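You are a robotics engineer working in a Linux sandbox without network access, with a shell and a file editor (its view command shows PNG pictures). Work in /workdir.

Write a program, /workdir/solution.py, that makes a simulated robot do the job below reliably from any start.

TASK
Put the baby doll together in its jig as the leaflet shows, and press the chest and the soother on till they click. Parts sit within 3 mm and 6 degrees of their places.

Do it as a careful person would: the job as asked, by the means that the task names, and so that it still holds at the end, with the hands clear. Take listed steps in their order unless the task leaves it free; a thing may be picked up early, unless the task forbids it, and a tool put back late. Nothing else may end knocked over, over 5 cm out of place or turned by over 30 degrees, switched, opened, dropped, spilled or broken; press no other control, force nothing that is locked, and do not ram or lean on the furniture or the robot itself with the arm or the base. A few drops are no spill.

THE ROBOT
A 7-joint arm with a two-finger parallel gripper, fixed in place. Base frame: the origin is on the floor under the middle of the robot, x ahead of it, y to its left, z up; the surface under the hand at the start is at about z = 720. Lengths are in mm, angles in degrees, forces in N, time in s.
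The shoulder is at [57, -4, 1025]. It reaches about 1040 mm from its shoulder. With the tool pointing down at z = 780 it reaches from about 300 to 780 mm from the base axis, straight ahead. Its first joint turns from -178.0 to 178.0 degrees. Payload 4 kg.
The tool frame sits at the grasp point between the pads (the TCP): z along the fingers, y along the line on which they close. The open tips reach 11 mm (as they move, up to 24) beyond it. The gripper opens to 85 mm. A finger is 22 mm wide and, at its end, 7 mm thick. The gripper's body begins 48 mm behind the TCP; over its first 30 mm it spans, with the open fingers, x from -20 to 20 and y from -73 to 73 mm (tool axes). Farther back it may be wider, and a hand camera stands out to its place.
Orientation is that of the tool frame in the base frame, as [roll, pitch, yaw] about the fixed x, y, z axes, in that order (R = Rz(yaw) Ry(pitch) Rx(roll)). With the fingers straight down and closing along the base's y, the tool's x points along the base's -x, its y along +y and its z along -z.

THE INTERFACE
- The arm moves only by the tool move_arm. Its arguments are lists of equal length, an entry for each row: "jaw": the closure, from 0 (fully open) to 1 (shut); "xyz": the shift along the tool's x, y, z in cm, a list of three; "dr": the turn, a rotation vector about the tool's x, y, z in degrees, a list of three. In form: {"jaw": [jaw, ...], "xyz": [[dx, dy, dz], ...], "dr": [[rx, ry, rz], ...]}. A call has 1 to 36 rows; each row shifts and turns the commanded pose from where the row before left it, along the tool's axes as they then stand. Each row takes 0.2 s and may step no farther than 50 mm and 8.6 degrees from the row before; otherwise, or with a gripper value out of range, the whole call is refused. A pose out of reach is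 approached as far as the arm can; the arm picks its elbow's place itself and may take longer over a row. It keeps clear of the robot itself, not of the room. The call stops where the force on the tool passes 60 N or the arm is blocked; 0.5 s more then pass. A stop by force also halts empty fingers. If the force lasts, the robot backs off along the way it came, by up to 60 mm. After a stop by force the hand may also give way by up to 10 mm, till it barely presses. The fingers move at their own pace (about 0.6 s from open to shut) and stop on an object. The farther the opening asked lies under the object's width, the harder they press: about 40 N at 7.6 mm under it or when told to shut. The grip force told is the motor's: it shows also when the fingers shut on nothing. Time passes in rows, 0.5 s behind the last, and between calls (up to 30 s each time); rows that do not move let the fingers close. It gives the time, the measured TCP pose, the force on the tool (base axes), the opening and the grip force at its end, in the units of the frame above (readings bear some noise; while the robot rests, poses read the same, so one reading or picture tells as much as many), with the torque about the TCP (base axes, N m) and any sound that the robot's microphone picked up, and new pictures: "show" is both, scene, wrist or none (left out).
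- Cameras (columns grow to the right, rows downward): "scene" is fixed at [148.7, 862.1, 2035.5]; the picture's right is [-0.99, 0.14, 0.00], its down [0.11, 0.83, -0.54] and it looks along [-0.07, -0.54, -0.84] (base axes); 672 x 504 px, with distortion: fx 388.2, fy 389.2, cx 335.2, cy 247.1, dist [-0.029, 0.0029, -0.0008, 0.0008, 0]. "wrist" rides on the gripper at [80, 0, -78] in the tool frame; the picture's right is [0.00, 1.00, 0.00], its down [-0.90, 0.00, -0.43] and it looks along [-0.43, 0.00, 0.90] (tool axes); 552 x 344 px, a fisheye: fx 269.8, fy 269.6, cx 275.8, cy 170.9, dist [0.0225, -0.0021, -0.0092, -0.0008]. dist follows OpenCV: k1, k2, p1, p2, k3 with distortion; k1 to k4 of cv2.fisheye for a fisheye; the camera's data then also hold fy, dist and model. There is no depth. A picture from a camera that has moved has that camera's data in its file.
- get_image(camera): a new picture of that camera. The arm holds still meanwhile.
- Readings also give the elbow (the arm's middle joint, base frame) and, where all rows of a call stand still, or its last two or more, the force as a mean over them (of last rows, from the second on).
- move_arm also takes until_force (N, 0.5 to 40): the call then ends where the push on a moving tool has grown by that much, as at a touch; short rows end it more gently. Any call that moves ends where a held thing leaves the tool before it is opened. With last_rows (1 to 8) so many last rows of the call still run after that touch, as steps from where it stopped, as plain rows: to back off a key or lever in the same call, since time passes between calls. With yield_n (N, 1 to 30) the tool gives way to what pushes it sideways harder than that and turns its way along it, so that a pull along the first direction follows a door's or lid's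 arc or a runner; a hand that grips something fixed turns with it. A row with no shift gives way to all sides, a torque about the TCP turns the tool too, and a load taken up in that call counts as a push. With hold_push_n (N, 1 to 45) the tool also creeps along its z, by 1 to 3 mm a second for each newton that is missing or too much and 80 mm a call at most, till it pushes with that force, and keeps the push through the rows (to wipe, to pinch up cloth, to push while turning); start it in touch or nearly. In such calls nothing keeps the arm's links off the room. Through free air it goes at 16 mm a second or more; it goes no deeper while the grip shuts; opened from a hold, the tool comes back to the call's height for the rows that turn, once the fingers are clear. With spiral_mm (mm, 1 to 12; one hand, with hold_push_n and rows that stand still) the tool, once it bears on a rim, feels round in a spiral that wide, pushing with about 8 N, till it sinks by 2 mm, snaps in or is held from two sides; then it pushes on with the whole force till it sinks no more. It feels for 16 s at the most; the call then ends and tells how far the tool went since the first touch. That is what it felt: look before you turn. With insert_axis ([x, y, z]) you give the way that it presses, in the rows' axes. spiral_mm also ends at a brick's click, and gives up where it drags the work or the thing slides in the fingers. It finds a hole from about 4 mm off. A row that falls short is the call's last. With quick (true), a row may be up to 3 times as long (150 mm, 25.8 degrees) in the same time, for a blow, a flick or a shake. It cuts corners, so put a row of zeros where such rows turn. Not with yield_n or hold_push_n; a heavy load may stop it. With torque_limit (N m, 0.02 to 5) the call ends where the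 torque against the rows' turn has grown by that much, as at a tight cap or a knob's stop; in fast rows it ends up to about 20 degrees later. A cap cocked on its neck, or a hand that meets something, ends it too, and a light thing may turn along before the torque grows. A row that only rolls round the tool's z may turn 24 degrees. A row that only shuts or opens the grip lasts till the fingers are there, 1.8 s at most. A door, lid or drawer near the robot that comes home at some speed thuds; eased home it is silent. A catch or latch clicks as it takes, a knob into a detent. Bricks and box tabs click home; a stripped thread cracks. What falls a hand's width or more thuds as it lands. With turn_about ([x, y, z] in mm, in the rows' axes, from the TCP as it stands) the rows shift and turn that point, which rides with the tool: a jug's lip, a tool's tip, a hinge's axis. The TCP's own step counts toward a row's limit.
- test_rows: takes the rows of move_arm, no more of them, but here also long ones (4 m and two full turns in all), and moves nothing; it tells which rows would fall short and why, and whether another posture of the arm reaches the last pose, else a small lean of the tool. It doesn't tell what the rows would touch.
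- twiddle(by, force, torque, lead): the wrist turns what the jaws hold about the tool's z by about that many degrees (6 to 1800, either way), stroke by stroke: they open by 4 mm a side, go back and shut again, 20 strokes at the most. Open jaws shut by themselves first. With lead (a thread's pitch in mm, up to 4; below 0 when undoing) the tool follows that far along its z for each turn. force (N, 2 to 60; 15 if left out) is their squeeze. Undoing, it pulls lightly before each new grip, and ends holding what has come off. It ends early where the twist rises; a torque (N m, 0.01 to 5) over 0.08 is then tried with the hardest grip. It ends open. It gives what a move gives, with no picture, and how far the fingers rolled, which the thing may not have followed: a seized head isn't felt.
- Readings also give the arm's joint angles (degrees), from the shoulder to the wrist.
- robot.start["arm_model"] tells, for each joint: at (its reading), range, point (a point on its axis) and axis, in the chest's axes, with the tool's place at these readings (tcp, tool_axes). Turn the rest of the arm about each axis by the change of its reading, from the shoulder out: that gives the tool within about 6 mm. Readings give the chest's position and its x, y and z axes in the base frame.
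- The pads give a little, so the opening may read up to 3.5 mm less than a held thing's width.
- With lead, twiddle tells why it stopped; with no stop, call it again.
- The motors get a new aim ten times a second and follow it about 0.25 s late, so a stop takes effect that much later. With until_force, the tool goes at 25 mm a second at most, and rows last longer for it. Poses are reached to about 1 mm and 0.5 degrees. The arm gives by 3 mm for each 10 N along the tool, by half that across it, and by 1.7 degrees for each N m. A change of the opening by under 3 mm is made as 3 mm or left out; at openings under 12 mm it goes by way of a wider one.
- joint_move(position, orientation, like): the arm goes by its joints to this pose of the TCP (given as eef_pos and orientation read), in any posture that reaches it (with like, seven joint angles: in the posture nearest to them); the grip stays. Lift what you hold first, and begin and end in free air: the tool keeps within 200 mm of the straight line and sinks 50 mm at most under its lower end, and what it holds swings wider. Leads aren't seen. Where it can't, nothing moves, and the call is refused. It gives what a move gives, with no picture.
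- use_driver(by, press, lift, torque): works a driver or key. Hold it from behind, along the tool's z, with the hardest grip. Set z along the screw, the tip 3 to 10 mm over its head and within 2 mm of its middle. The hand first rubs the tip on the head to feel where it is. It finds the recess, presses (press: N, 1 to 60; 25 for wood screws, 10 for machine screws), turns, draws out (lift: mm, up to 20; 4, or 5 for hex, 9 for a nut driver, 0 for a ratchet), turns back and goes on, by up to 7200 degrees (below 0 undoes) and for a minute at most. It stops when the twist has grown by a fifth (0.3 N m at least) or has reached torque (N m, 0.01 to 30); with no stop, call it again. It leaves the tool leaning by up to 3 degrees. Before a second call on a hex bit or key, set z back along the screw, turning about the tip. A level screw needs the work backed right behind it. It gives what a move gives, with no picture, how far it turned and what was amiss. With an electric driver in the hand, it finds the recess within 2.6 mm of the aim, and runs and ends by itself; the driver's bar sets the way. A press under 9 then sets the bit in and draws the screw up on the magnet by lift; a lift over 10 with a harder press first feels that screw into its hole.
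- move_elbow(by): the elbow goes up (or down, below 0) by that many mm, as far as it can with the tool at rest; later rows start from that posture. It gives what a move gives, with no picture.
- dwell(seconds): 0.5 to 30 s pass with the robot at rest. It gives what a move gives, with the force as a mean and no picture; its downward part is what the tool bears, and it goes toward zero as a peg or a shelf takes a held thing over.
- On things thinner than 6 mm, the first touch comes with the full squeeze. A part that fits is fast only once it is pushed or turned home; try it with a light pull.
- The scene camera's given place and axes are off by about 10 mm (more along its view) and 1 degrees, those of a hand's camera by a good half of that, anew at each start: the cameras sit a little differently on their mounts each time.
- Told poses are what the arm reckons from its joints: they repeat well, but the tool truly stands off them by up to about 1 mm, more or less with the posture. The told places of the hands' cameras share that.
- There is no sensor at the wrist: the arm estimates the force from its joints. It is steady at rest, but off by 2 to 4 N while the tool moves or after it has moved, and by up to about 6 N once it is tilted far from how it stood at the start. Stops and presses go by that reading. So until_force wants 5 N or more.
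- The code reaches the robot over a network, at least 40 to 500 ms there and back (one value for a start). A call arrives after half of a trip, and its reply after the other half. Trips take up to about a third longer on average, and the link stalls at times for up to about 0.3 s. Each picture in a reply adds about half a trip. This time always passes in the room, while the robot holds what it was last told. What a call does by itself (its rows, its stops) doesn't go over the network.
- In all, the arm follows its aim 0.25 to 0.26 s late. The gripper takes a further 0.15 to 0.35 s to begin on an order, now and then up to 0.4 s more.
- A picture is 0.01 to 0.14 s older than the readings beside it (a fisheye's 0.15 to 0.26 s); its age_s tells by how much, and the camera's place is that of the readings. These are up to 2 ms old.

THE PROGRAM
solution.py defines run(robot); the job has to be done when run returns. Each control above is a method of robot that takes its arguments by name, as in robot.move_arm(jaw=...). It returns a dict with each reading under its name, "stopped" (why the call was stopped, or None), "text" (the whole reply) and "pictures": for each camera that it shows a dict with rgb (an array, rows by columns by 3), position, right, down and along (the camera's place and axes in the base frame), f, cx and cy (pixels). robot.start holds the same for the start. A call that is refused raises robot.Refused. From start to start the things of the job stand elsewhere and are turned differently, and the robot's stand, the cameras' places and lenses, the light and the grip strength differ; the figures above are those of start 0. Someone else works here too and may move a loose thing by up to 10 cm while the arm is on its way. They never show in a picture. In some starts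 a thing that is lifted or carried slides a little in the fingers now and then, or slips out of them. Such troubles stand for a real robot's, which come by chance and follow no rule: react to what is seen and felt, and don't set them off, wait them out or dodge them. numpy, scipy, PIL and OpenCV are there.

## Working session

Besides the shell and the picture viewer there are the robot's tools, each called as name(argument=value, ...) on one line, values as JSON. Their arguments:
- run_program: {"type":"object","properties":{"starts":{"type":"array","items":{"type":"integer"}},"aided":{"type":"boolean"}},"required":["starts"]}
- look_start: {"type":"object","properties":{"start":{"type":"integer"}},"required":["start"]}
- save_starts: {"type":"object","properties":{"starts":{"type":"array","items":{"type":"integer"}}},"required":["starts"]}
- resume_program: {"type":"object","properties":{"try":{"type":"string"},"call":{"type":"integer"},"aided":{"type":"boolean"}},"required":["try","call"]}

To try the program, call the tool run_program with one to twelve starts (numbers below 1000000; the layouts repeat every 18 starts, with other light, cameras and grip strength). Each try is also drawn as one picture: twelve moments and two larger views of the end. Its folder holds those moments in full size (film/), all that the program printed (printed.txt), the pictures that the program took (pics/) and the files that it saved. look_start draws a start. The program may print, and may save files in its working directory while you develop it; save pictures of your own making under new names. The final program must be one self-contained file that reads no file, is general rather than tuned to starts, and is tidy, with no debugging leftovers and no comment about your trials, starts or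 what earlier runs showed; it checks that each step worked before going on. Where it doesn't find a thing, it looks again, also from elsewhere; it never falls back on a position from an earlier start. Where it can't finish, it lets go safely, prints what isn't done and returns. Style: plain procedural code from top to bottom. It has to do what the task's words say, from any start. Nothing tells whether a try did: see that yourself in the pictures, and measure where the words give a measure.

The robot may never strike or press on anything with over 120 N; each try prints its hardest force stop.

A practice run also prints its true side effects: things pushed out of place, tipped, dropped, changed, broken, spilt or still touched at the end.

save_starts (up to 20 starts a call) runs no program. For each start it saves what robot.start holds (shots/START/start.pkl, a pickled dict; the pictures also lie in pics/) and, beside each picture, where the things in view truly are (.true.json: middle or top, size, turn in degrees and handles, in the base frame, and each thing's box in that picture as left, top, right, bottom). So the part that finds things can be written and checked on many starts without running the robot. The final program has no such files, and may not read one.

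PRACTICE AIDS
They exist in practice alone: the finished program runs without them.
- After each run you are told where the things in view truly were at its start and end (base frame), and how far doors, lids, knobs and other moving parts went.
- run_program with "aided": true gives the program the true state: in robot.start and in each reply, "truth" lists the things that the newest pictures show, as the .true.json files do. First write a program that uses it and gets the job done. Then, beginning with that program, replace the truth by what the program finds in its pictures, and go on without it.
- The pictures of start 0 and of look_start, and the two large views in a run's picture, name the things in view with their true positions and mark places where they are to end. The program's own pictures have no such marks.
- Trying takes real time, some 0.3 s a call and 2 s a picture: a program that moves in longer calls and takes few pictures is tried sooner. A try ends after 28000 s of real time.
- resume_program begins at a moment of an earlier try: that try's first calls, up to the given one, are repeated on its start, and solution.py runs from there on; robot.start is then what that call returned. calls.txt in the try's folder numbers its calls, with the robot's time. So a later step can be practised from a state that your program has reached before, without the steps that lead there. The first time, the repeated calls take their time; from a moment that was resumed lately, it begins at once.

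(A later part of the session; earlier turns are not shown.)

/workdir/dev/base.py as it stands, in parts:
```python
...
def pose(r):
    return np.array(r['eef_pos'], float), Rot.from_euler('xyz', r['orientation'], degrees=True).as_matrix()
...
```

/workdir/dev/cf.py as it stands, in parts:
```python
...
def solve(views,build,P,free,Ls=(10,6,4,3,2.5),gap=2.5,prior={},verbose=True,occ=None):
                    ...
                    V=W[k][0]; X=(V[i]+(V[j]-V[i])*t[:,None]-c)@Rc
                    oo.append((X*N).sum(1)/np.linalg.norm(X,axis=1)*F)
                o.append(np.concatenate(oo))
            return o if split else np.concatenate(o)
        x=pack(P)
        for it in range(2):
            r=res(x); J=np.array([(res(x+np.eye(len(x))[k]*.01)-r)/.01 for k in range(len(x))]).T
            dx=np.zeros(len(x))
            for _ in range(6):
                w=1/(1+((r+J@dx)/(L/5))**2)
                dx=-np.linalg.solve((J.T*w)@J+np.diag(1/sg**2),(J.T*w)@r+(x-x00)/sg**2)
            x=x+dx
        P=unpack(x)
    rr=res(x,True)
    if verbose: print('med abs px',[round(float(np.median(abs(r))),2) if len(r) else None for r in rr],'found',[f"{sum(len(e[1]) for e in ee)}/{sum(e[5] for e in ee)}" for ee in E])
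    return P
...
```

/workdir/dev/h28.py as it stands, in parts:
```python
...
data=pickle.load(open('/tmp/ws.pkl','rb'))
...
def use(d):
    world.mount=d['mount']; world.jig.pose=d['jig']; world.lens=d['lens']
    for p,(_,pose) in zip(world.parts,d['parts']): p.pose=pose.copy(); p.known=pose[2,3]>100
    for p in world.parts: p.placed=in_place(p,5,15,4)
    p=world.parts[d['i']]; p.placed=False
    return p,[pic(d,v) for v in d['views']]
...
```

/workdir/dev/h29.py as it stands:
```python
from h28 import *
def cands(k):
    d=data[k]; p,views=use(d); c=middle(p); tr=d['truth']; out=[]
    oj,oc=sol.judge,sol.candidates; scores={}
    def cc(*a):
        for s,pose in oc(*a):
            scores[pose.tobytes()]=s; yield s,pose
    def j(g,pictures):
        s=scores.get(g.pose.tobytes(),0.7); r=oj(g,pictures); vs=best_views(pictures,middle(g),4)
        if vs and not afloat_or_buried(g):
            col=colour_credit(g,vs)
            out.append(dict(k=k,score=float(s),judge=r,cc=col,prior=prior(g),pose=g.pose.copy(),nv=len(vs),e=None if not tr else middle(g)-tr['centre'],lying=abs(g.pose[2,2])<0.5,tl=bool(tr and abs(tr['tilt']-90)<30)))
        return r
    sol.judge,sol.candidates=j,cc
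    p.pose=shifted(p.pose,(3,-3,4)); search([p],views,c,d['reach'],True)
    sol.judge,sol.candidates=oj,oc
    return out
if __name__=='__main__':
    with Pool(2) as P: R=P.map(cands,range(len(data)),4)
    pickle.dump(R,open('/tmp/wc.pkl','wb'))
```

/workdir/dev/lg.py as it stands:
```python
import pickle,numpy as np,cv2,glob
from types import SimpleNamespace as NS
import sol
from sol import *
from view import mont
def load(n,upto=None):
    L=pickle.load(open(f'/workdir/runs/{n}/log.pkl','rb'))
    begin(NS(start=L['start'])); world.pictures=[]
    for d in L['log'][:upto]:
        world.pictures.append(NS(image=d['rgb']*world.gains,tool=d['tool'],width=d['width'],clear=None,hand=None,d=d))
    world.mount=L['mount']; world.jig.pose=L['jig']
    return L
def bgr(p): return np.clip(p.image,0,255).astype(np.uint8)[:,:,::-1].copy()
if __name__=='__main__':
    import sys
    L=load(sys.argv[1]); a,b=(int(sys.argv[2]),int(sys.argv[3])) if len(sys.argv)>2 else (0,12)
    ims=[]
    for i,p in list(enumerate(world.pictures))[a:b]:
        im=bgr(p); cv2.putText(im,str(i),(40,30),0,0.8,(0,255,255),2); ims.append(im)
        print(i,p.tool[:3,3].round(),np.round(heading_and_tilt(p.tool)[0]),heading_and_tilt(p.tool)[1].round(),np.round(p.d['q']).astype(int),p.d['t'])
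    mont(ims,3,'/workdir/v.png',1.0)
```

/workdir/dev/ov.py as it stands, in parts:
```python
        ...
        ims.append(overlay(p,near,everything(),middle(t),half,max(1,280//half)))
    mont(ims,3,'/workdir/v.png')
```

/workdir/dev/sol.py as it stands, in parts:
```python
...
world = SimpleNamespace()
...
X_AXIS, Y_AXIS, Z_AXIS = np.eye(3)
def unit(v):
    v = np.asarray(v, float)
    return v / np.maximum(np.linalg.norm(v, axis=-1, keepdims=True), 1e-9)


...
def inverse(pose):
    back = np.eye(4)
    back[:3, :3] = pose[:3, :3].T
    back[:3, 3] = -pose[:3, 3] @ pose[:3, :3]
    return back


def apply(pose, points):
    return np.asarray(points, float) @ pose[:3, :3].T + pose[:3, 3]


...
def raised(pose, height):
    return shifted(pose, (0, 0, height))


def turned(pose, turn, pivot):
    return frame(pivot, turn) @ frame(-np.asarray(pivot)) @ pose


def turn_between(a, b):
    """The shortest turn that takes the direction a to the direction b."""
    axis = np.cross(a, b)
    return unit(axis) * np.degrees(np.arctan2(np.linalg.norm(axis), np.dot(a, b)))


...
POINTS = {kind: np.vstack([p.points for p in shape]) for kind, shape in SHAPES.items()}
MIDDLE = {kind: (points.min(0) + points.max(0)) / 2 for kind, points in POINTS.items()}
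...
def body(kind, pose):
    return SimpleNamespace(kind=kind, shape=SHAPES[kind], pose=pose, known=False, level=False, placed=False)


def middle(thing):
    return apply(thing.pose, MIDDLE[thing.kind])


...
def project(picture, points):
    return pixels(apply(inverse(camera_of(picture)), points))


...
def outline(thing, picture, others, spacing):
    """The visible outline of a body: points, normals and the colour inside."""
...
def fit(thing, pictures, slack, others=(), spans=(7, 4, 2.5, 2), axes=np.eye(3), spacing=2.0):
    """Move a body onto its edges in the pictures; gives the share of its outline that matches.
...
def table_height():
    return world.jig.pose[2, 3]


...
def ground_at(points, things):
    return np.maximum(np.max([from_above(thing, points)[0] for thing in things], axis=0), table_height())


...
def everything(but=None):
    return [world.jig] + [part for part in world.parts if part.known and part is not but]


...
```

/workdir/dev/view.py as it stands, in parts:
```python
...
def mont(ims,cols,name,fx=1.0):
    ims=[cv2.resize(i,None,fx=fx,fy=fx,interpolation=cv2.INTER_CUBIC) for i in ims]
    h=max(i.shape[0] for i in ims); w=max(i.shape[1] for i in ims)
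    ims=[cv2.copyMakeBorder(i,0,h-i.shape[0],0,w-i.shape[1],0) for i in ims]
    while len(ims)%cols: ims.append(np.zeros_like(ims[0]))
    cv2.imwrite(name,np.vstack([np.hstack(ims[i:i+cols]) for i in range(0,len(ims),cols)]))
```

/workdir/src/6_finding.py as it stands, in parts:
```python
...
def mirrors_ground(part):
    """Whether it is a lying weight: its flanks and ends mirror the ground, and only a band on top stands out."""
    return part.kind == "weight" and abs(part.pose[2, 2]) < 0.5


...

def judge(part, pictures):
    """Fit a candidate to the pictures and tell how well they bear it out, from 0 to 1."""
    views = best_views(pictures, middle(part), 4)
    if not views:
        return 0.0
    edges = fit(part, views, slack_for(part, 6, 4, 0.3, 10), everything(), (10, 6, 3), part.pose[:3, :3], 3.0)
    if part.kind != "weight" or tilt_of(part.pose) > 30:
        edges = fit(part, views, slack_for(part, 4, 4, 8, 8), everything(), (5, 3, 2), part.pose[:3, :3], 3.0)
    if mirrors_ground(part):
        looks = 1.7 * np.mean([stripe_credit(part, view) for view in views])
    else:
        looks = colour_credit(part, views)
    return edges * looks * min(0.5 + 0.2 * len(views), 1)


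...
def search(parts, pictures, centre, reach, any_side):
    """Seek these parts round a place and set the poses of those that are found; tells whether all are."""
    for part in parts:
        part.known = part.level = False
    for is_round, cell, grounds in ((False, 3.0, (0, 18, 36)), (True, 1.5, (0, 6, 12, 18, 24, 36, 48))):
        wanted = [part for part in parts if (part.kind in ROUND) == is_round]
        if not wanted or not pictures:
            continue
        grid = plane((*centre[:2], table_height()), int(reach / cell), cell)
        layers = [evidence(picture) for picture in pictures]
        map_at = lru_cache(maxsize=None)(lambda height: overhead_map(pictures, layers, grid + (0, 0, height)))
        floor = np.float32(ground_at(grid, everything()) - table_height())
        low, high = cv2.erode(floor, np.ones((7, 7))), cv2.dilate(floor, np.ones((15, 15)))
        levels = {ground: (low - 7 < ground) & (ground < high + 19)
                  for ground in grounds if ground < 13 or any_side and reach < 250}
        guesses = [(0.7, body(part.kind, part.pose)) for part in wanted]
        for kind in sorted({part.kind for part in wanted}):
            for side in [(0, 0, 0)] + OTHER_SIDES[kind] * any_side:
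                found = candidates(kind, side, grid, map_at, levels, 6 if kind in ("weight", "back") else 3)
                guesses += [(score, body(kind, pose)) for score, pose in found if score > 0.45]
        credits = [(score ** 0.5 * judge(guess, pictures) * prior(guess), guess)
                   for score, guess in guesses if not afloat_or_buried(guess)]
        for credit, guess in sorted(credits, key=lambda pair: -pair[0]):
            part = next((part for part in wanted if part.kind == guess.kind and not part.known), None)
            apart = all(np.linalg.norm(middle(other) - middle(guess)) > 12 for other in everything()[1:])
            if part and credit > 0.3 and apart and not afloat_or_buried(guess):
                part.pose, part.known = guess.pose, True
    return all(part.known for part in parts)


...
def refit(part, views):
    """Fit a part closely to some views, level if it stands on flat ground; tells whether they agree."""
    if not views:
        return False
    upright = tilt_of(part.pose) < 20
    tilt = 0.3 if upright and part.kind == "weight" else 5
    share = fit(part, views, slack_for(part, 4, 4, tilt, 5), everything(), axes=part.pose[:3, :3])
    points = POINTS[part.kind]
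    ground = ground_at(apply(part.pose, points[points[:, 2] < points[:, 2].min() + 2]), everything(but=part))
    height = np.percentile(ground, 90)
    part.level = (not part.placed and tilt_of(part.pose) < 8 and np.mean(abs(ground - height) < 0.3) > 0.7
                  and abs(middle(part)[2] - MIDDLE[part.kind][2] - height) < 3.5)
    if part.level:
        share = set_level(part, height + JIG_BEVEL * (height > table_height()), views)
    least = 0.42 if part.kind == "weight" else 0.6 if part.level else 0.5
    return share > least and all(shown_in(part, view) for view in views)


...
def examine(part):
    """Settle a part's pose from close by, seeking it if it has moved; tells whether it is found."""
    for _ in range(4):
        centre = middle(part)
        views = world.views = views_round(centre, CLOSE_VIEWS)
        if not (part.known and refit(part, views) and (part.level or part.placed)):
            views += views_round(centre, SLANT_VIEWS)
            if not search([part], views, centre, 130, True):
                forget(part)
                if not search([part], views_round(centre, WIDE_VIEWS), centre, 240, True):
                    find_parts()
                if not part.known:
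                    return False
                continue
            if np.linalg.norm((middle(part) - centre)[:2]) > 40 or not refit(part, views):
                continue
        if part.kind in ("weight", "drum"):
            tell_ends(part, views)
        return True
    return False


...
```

```bash
cd /workdir; python3 - <<'EOF'
p='src/6_finding.py'; s=open(p).read()
def rep(a,b):
    global s
    assert s.count(a)==1,a
    s=s.replace(a,b)
rep('''def judge(part, pictures):''','''def lay_flat(weight, views, share):
    """Rest a lying weight on flat ground, which tells its height better than its faint outline does.

    Gives the share of the outline that then matches; the share given if it rests on something else."""
    centre, axis = middle(weight), unit(weight.pose[:3, 2] * (1, 1, 0))
    under = centre + np.outer(range(-10, 11, 4), axis)[:, None] + np.outer((-4, 0, 4), np.cross(Z_AXIS, axis))
    ground = ground_at(under, everything(but=weight)).max(1)
    height = np.median(ground)
    gap = centre[2] - 8 - height
    if abs(weight.pose[2, 2]) > 0.2 or np.mean(abs(ground - height) < 1) < 0.6 or gap > 7 and height == table_height():
        return share
    weight.pose = raised(turned(weight.pose, turn_between(weight.pose[:3, 2], axis), centre), -gap)
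    return fit(weight, views, (4, 4, 0.02, 0.01, 0.01, 8), everything())


def judge(part, pictures):''')
rep('''    if mirrors_ground(part):
        looks =''','''    if mirrors_ground(part):
        edges = lay_flat(part, views, edges)
        looks =''')
rep('''    points = POINTS[part.kind]
    ground = ground_at(apply(part.pose, points[points''','''    if mirrors_ground(part):
        share = lay_flat(part, views, share)
    points = POINTS[part.kind]
    ground = ground_at(apply(part.pose, points[points''')
rep('''            apart = all(np.linalg.norm(middle(other) - middle(guess)) > 12 for other in everything()[1:])''',
'''            apart = all(np.linalg.norm(middle(other) - middle(guess)) > 12 or is_round and other.kind == "back"
                        for other in everything()[1:])''')
rep('''    for _ in range(4):
        centre = middle(part)
        views = world''','''    for _ in range(6):
        centre = middle(part)
        views = world''')
open(p,'w').write(s)
EOF
dev/build.sh dev/rec.py dev/trace.py; cd dev; python3 h27.py; python3 h28.py
```

```text
2167 solution.py
184 Counter({(130, 90): 96, (130, 0): 51, (240, 90): 15, (130, 180): 13, (130, None): 6, (130, 45): 2, (240, 45): 1})
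1 015_start14 38 130 false None None 0 still None
12 016_start8 61 130 false None None 0 still None
29 020_start113 29 130 norefit ([63.0, 35.0, 23.0], 90) [3. 3. 0.] 90 still None
35 020_start115 56 130 false None None 0 still None
43 020_start21 26 130 WRONG ([67.0, 16.0, 24.0], 90) [ 6. -1. -1.] 90 still None
65 021_start117 60 130 WRONG ([72.0, -162.0, 8.0], 90) [147. -65.  -0.] 90 still None
80 022_start117 91 130 WRONG ([2.0, -45.0, 20.0], 43) [-0.  2. -7.] 90 still None
81 022_start117 94 240 WRONG ([2.0, -45.0, 20.0], 43) [ 0.  2. -7.] 90 still None
91 022_start21 98 130 WRONG ([-29.0, -60.0, 27.0], 90) [ 8. -3. -0.] 90 still None
108 022_start35 76 130 WRONG ([-28.0, -40.0, 27.0], 90) [ -87. -132.  -18.] 0 still None
113 023_start37 61 130 false None None 0 still None
141 023_start50 23 130 false None None 0 still None
157 024_start47 58 130 MISS ([132.0, 165.0, 8.0], 90) None 28 still None
162 024_start47 148 130 false None None 0 still None
177 024_start50 116 130 norefit ([401.0, -191.0, 8.0], 90) [-1.  0.  0.] 90 still None
183 024_start52 40 240 WRONG ([66.0, -27.0, 24.0], 90) [-0. -5. 21.] 0 still None
lying Counter({'good': 101, 'WRONG': 5, 'absent': 3, 'norefit': 2, 'MISS': 1}) still Counter({None: 78, np.True_: 34})
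   e [ 0.03 -0.12 -0.16] [1.11 0.64 0.66] [0.7 1.3 5.8]
   e2 [-0.48 -0.28  0.02] [0.6  0.78 0.22] [0.9 1.7 2. ]
other Counter({'good': 64, 'false': 6, 'WRONG': 2}) still Counter({None: 54, np.True_: 18})
   e [-0.07 -0.18 -0.07] [0.53 0.47 0.42] [0.6 1.  1.9]
   e2 [ 0.19 -0.26  0.12] [0.58 0.46 0.36] [0.6 1.3 1.6]
```

```bash
cd /workdir/dev; cat > h32.py <<'EOF'
from h28 import *
from h29 import cands
from ov import *
ims=[]
for k in map(int,sys.argv[1:]):
    d=data[k]; cs=cands(k); p,views=use(d); print(k,d['run'],d['n'],d['truth'] and d['truth']['centre'])
    cs=sorted(cs,key=lambda c:-c['score']**.5*c['judge']*c['prior'])
    for c in cs[:4]: print('   ',round(c['score']**.5*c['judge']*c['prior'],2),'score',round(c['score'],2),'judge',round(c['judge'],2),'lying',c['lying'],c['e'].round(1),apply(inverse(world.jig.pose),apply(c['pose'],MIDDLE['weight'])).round())
    g=body('weight',cs[0]['pose'])
    for v in views+[None]:
        c=np.array(d['truth']['centre'],float) if v else middle(g); v=v or views[0]
        u=project(v,c); im=cv2.getRectSubPix(bgr(v),(100,70),(float(u[0]),float(u[1]))); im=cv2.resize(im,None,fx=4,fy=4,interpolation=cv2.INTER_CUBIC)
        pts=outline(g,v,[],3.0)[0]
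        for q in project(v,pts): cv2.circle(im,tuple(((q-u+(50,35))*4).astype(int).tolist()),1,(0,0,255),-1)
        cv2.putText(im,str(k),(5,20),0,0.6,(0,255,255),2); ims.append(im)
mont(ims,4,'/workdir/v.png',1.0)
EOF
sed -i '/^from ov import/d' h32.py; python3 h32.py 29 43 65 91 108 177
```

```text
29 020_start113 29 [693.0, 30.0, 744.0]
    0.32 score 0.7 judge 0.44 lying True [3.  2.5 0. ] [60. 38. 24.]
    0.12 score 0.48 judge 0.2 lying True [32.8 83.1  3. ] [-20.  68.  26.]
43 020_start21 26 [674.0, -25.0, 744.0]
    0.49 score 0.71 judge 0.66 lying True [ 6.1 -1.4 -0.6] [68. 22. 23.]
    0.27 score 0.64 judge 0.38 lying True [-9.1 -0.6 -0.6] [67.  7. 24.]
    0.15 score 0.62 judge 0.21 lying True [-81.6 137.1   2.4] [-70. -66.  27.]
    0.1 score 0.46 judge 0.15 lying False [-67.3 116.   25. ] [-49. -52.  49.]
65 021_start117 60 [496.0, 21.0, 728.0]
    0.31 score 0.64 judge 0.44 lying True [ 1.474e+02 -6.540e+01 -1.000e-01] [137. -14.   8.]
    0.29 score 0.72 judge 0.39 lying True [ 0.5 -0.2 -0.1] [  72. -161.    8.]
    0.26 score 0.57 judge 0.35 lying False [141.4 -57.4   5.2] [129. -20.  13.]
    0.21 score 0.62 judge 0.26 lying False [121.9 -47.3  22.7] [119. -40.  31.]
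91 022_start21 98 [598.0, 71.0, 747.0]
    0.37 score 0.57 judge 0.56 lying True [ 8.3 -3.1 -0.4] [-26. -52.  27.]
    0.31 score 0.65 judge 0.43 lying True [-9.4 -6.2 -0.4] [-23. -70.  26.]
    0.28 score 0.49 judge 0.4 lying False [ 7.9 -3.4 -1.1] [-26. -52.  26.]
    0.12 score 0.51 judge 0.19 lying True [-101.8   58.5  -19.4] [ -88. -162.    8.]
108 022_start35 76 [594.0, -280.0, 747.0]
    0.36 score 0.55 judge 0.49 lying False [ -86.6 -132.2  -17.7] [127.  -8.   9.]
    0.29 score 0.66 judge 0.41 lying True [ 2.1 -0.8 -0.3] [-29. -38.  27.]
    0.15 score 0.47 judge 0.26 lying True [ 88.2 -79.5 -14.2] [-34.  79.  13.]
    0.1 score 0.47 judge 0.17 lying True [ -69.2 -115.1   -3.3] [102.  -8.  24.]
177 024_start50 116 [517.0, -209.0, 728.0]
    0.38 score 0.76 judge 0.5 lying True [-1.1  0.2  0. ] [ 401. -192.    8.]
    0.07 score 0.7 judge 0.1 lying True [-10.    1.1   9.8] [ 400. -201.   18.]
    0.04 score 0.45 judge 0.07 lying True [ 56.2 112.5  23.5] [ 289. -135.   32.]
```

View /workdir/v.png

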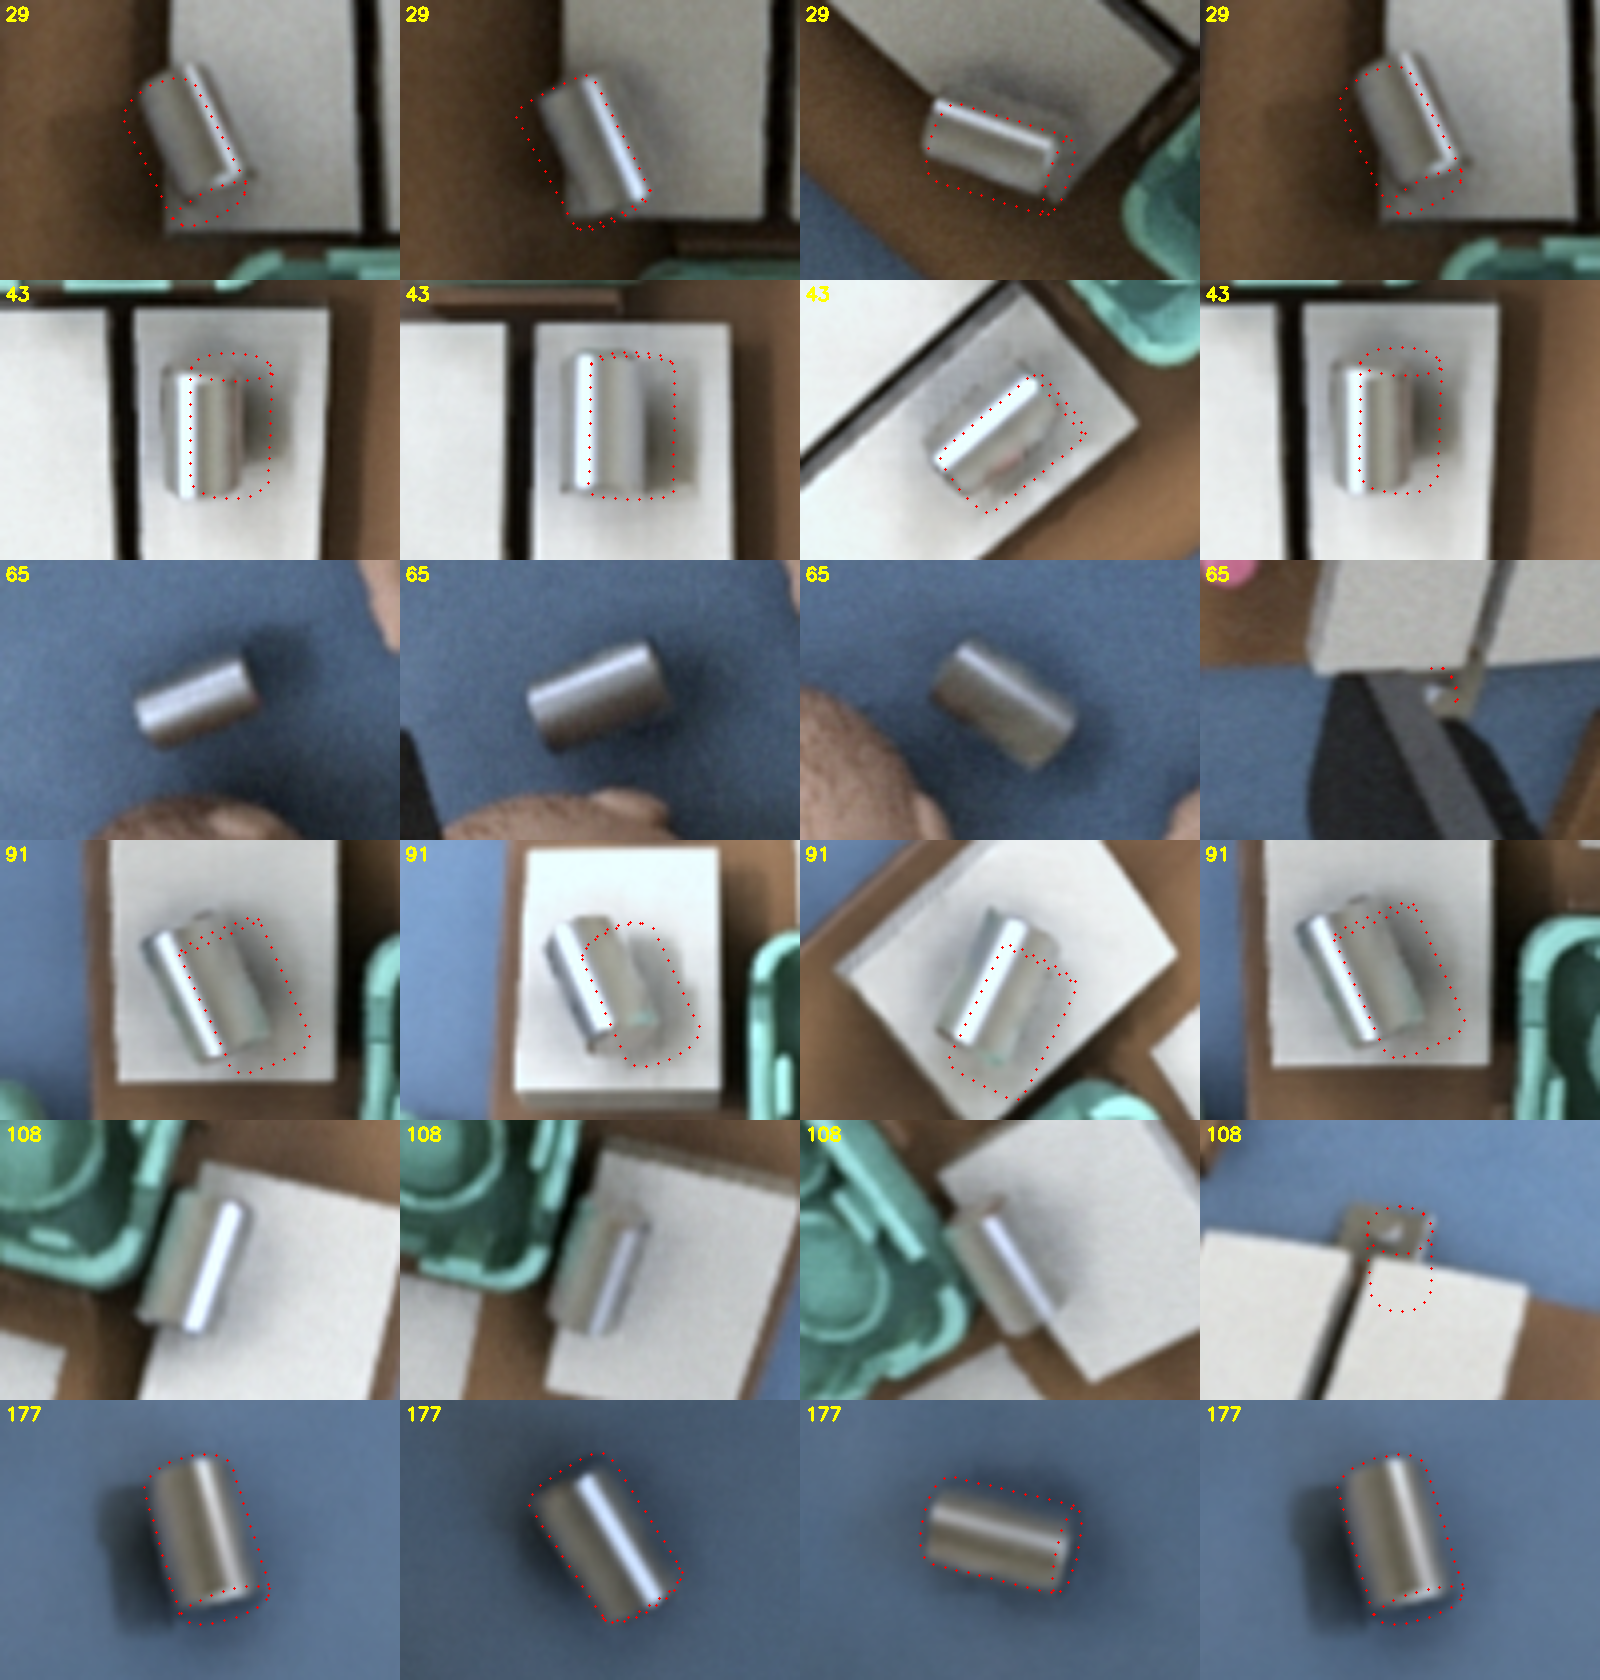

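```bash
cd /workdir && ls && ls src dev && wc -l src/*.py && cat dev/build.sh
```

```text
__pycache__
dev
pics
runs
shots
solution.py
src
src_old
start0
v.png
v1.png
dev:
arm.pkl
back.pkl
base.py
build.sh
cf.py
chest.pkl
crop.py
d1.py
d2.py
d3.py
d4.py
d5.py
d6.py
d7.py
d8.py
d9.py
drop.py
drop2.py
drop3.py
e1.py
e2.py
e3.py
e4.py
e5.py
e6.py
f1.py
f2.py
f3.py
ff.py
fh.py
fj.py
fp.py
fq.py
g1.py
geo.py
h1.py
h10.py
h11.py
h12.py
h13.py
h14.py
h15.py
h16.py
h17.py
h18.py
h19.py
h2.py
h20.py
h21.py
h22.py
h23.py
h24.py
h25.py
h26.py
h27.py
h28.py
h29.py
h3.py
h30.py
h31.py
h32.py
h4.py
h5.py
h6.py
h7.py
h8.py
h9.py
head.pkl
jig0.pkl
jig1.pkl
kin.py
leg.pkl
lg.py
m1.py
m2.py
m3.py
ov.py
pv.py
r1.py
rec.py
seed.py
sm.sh
sol.py
t1.py
t2.py
t3.py
t4.py
t5.py
t6.py
t7.py
t8.py
t9.py
tr.sh
trace.py
view.py
wexp.py

src:
1_shapes.py
2_vision.py
3_motion.py
4_space.py
5_looking.py
6_finding.py
7_planning.py
8_handling.py
9_run.py
  265 src/1_shapes.py
  298 src/2_vision.py
  247 src/3_motion.py
  115 src/4_space.py
  130 src/5_looking.py
  331 src/6_finding.py
  282 src/7_planning.py
  238 src/8_handling.py
  174 src/9_run.py
 2080 total
#!/bin/bash
# usage: build.sh [extra dev files...]
cd /workdir; cat src/*.py > dev/sol.py; cat src/*.py "$@" > solution.py; python3 -m py_compile solution.py && wc -l solution.py
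```

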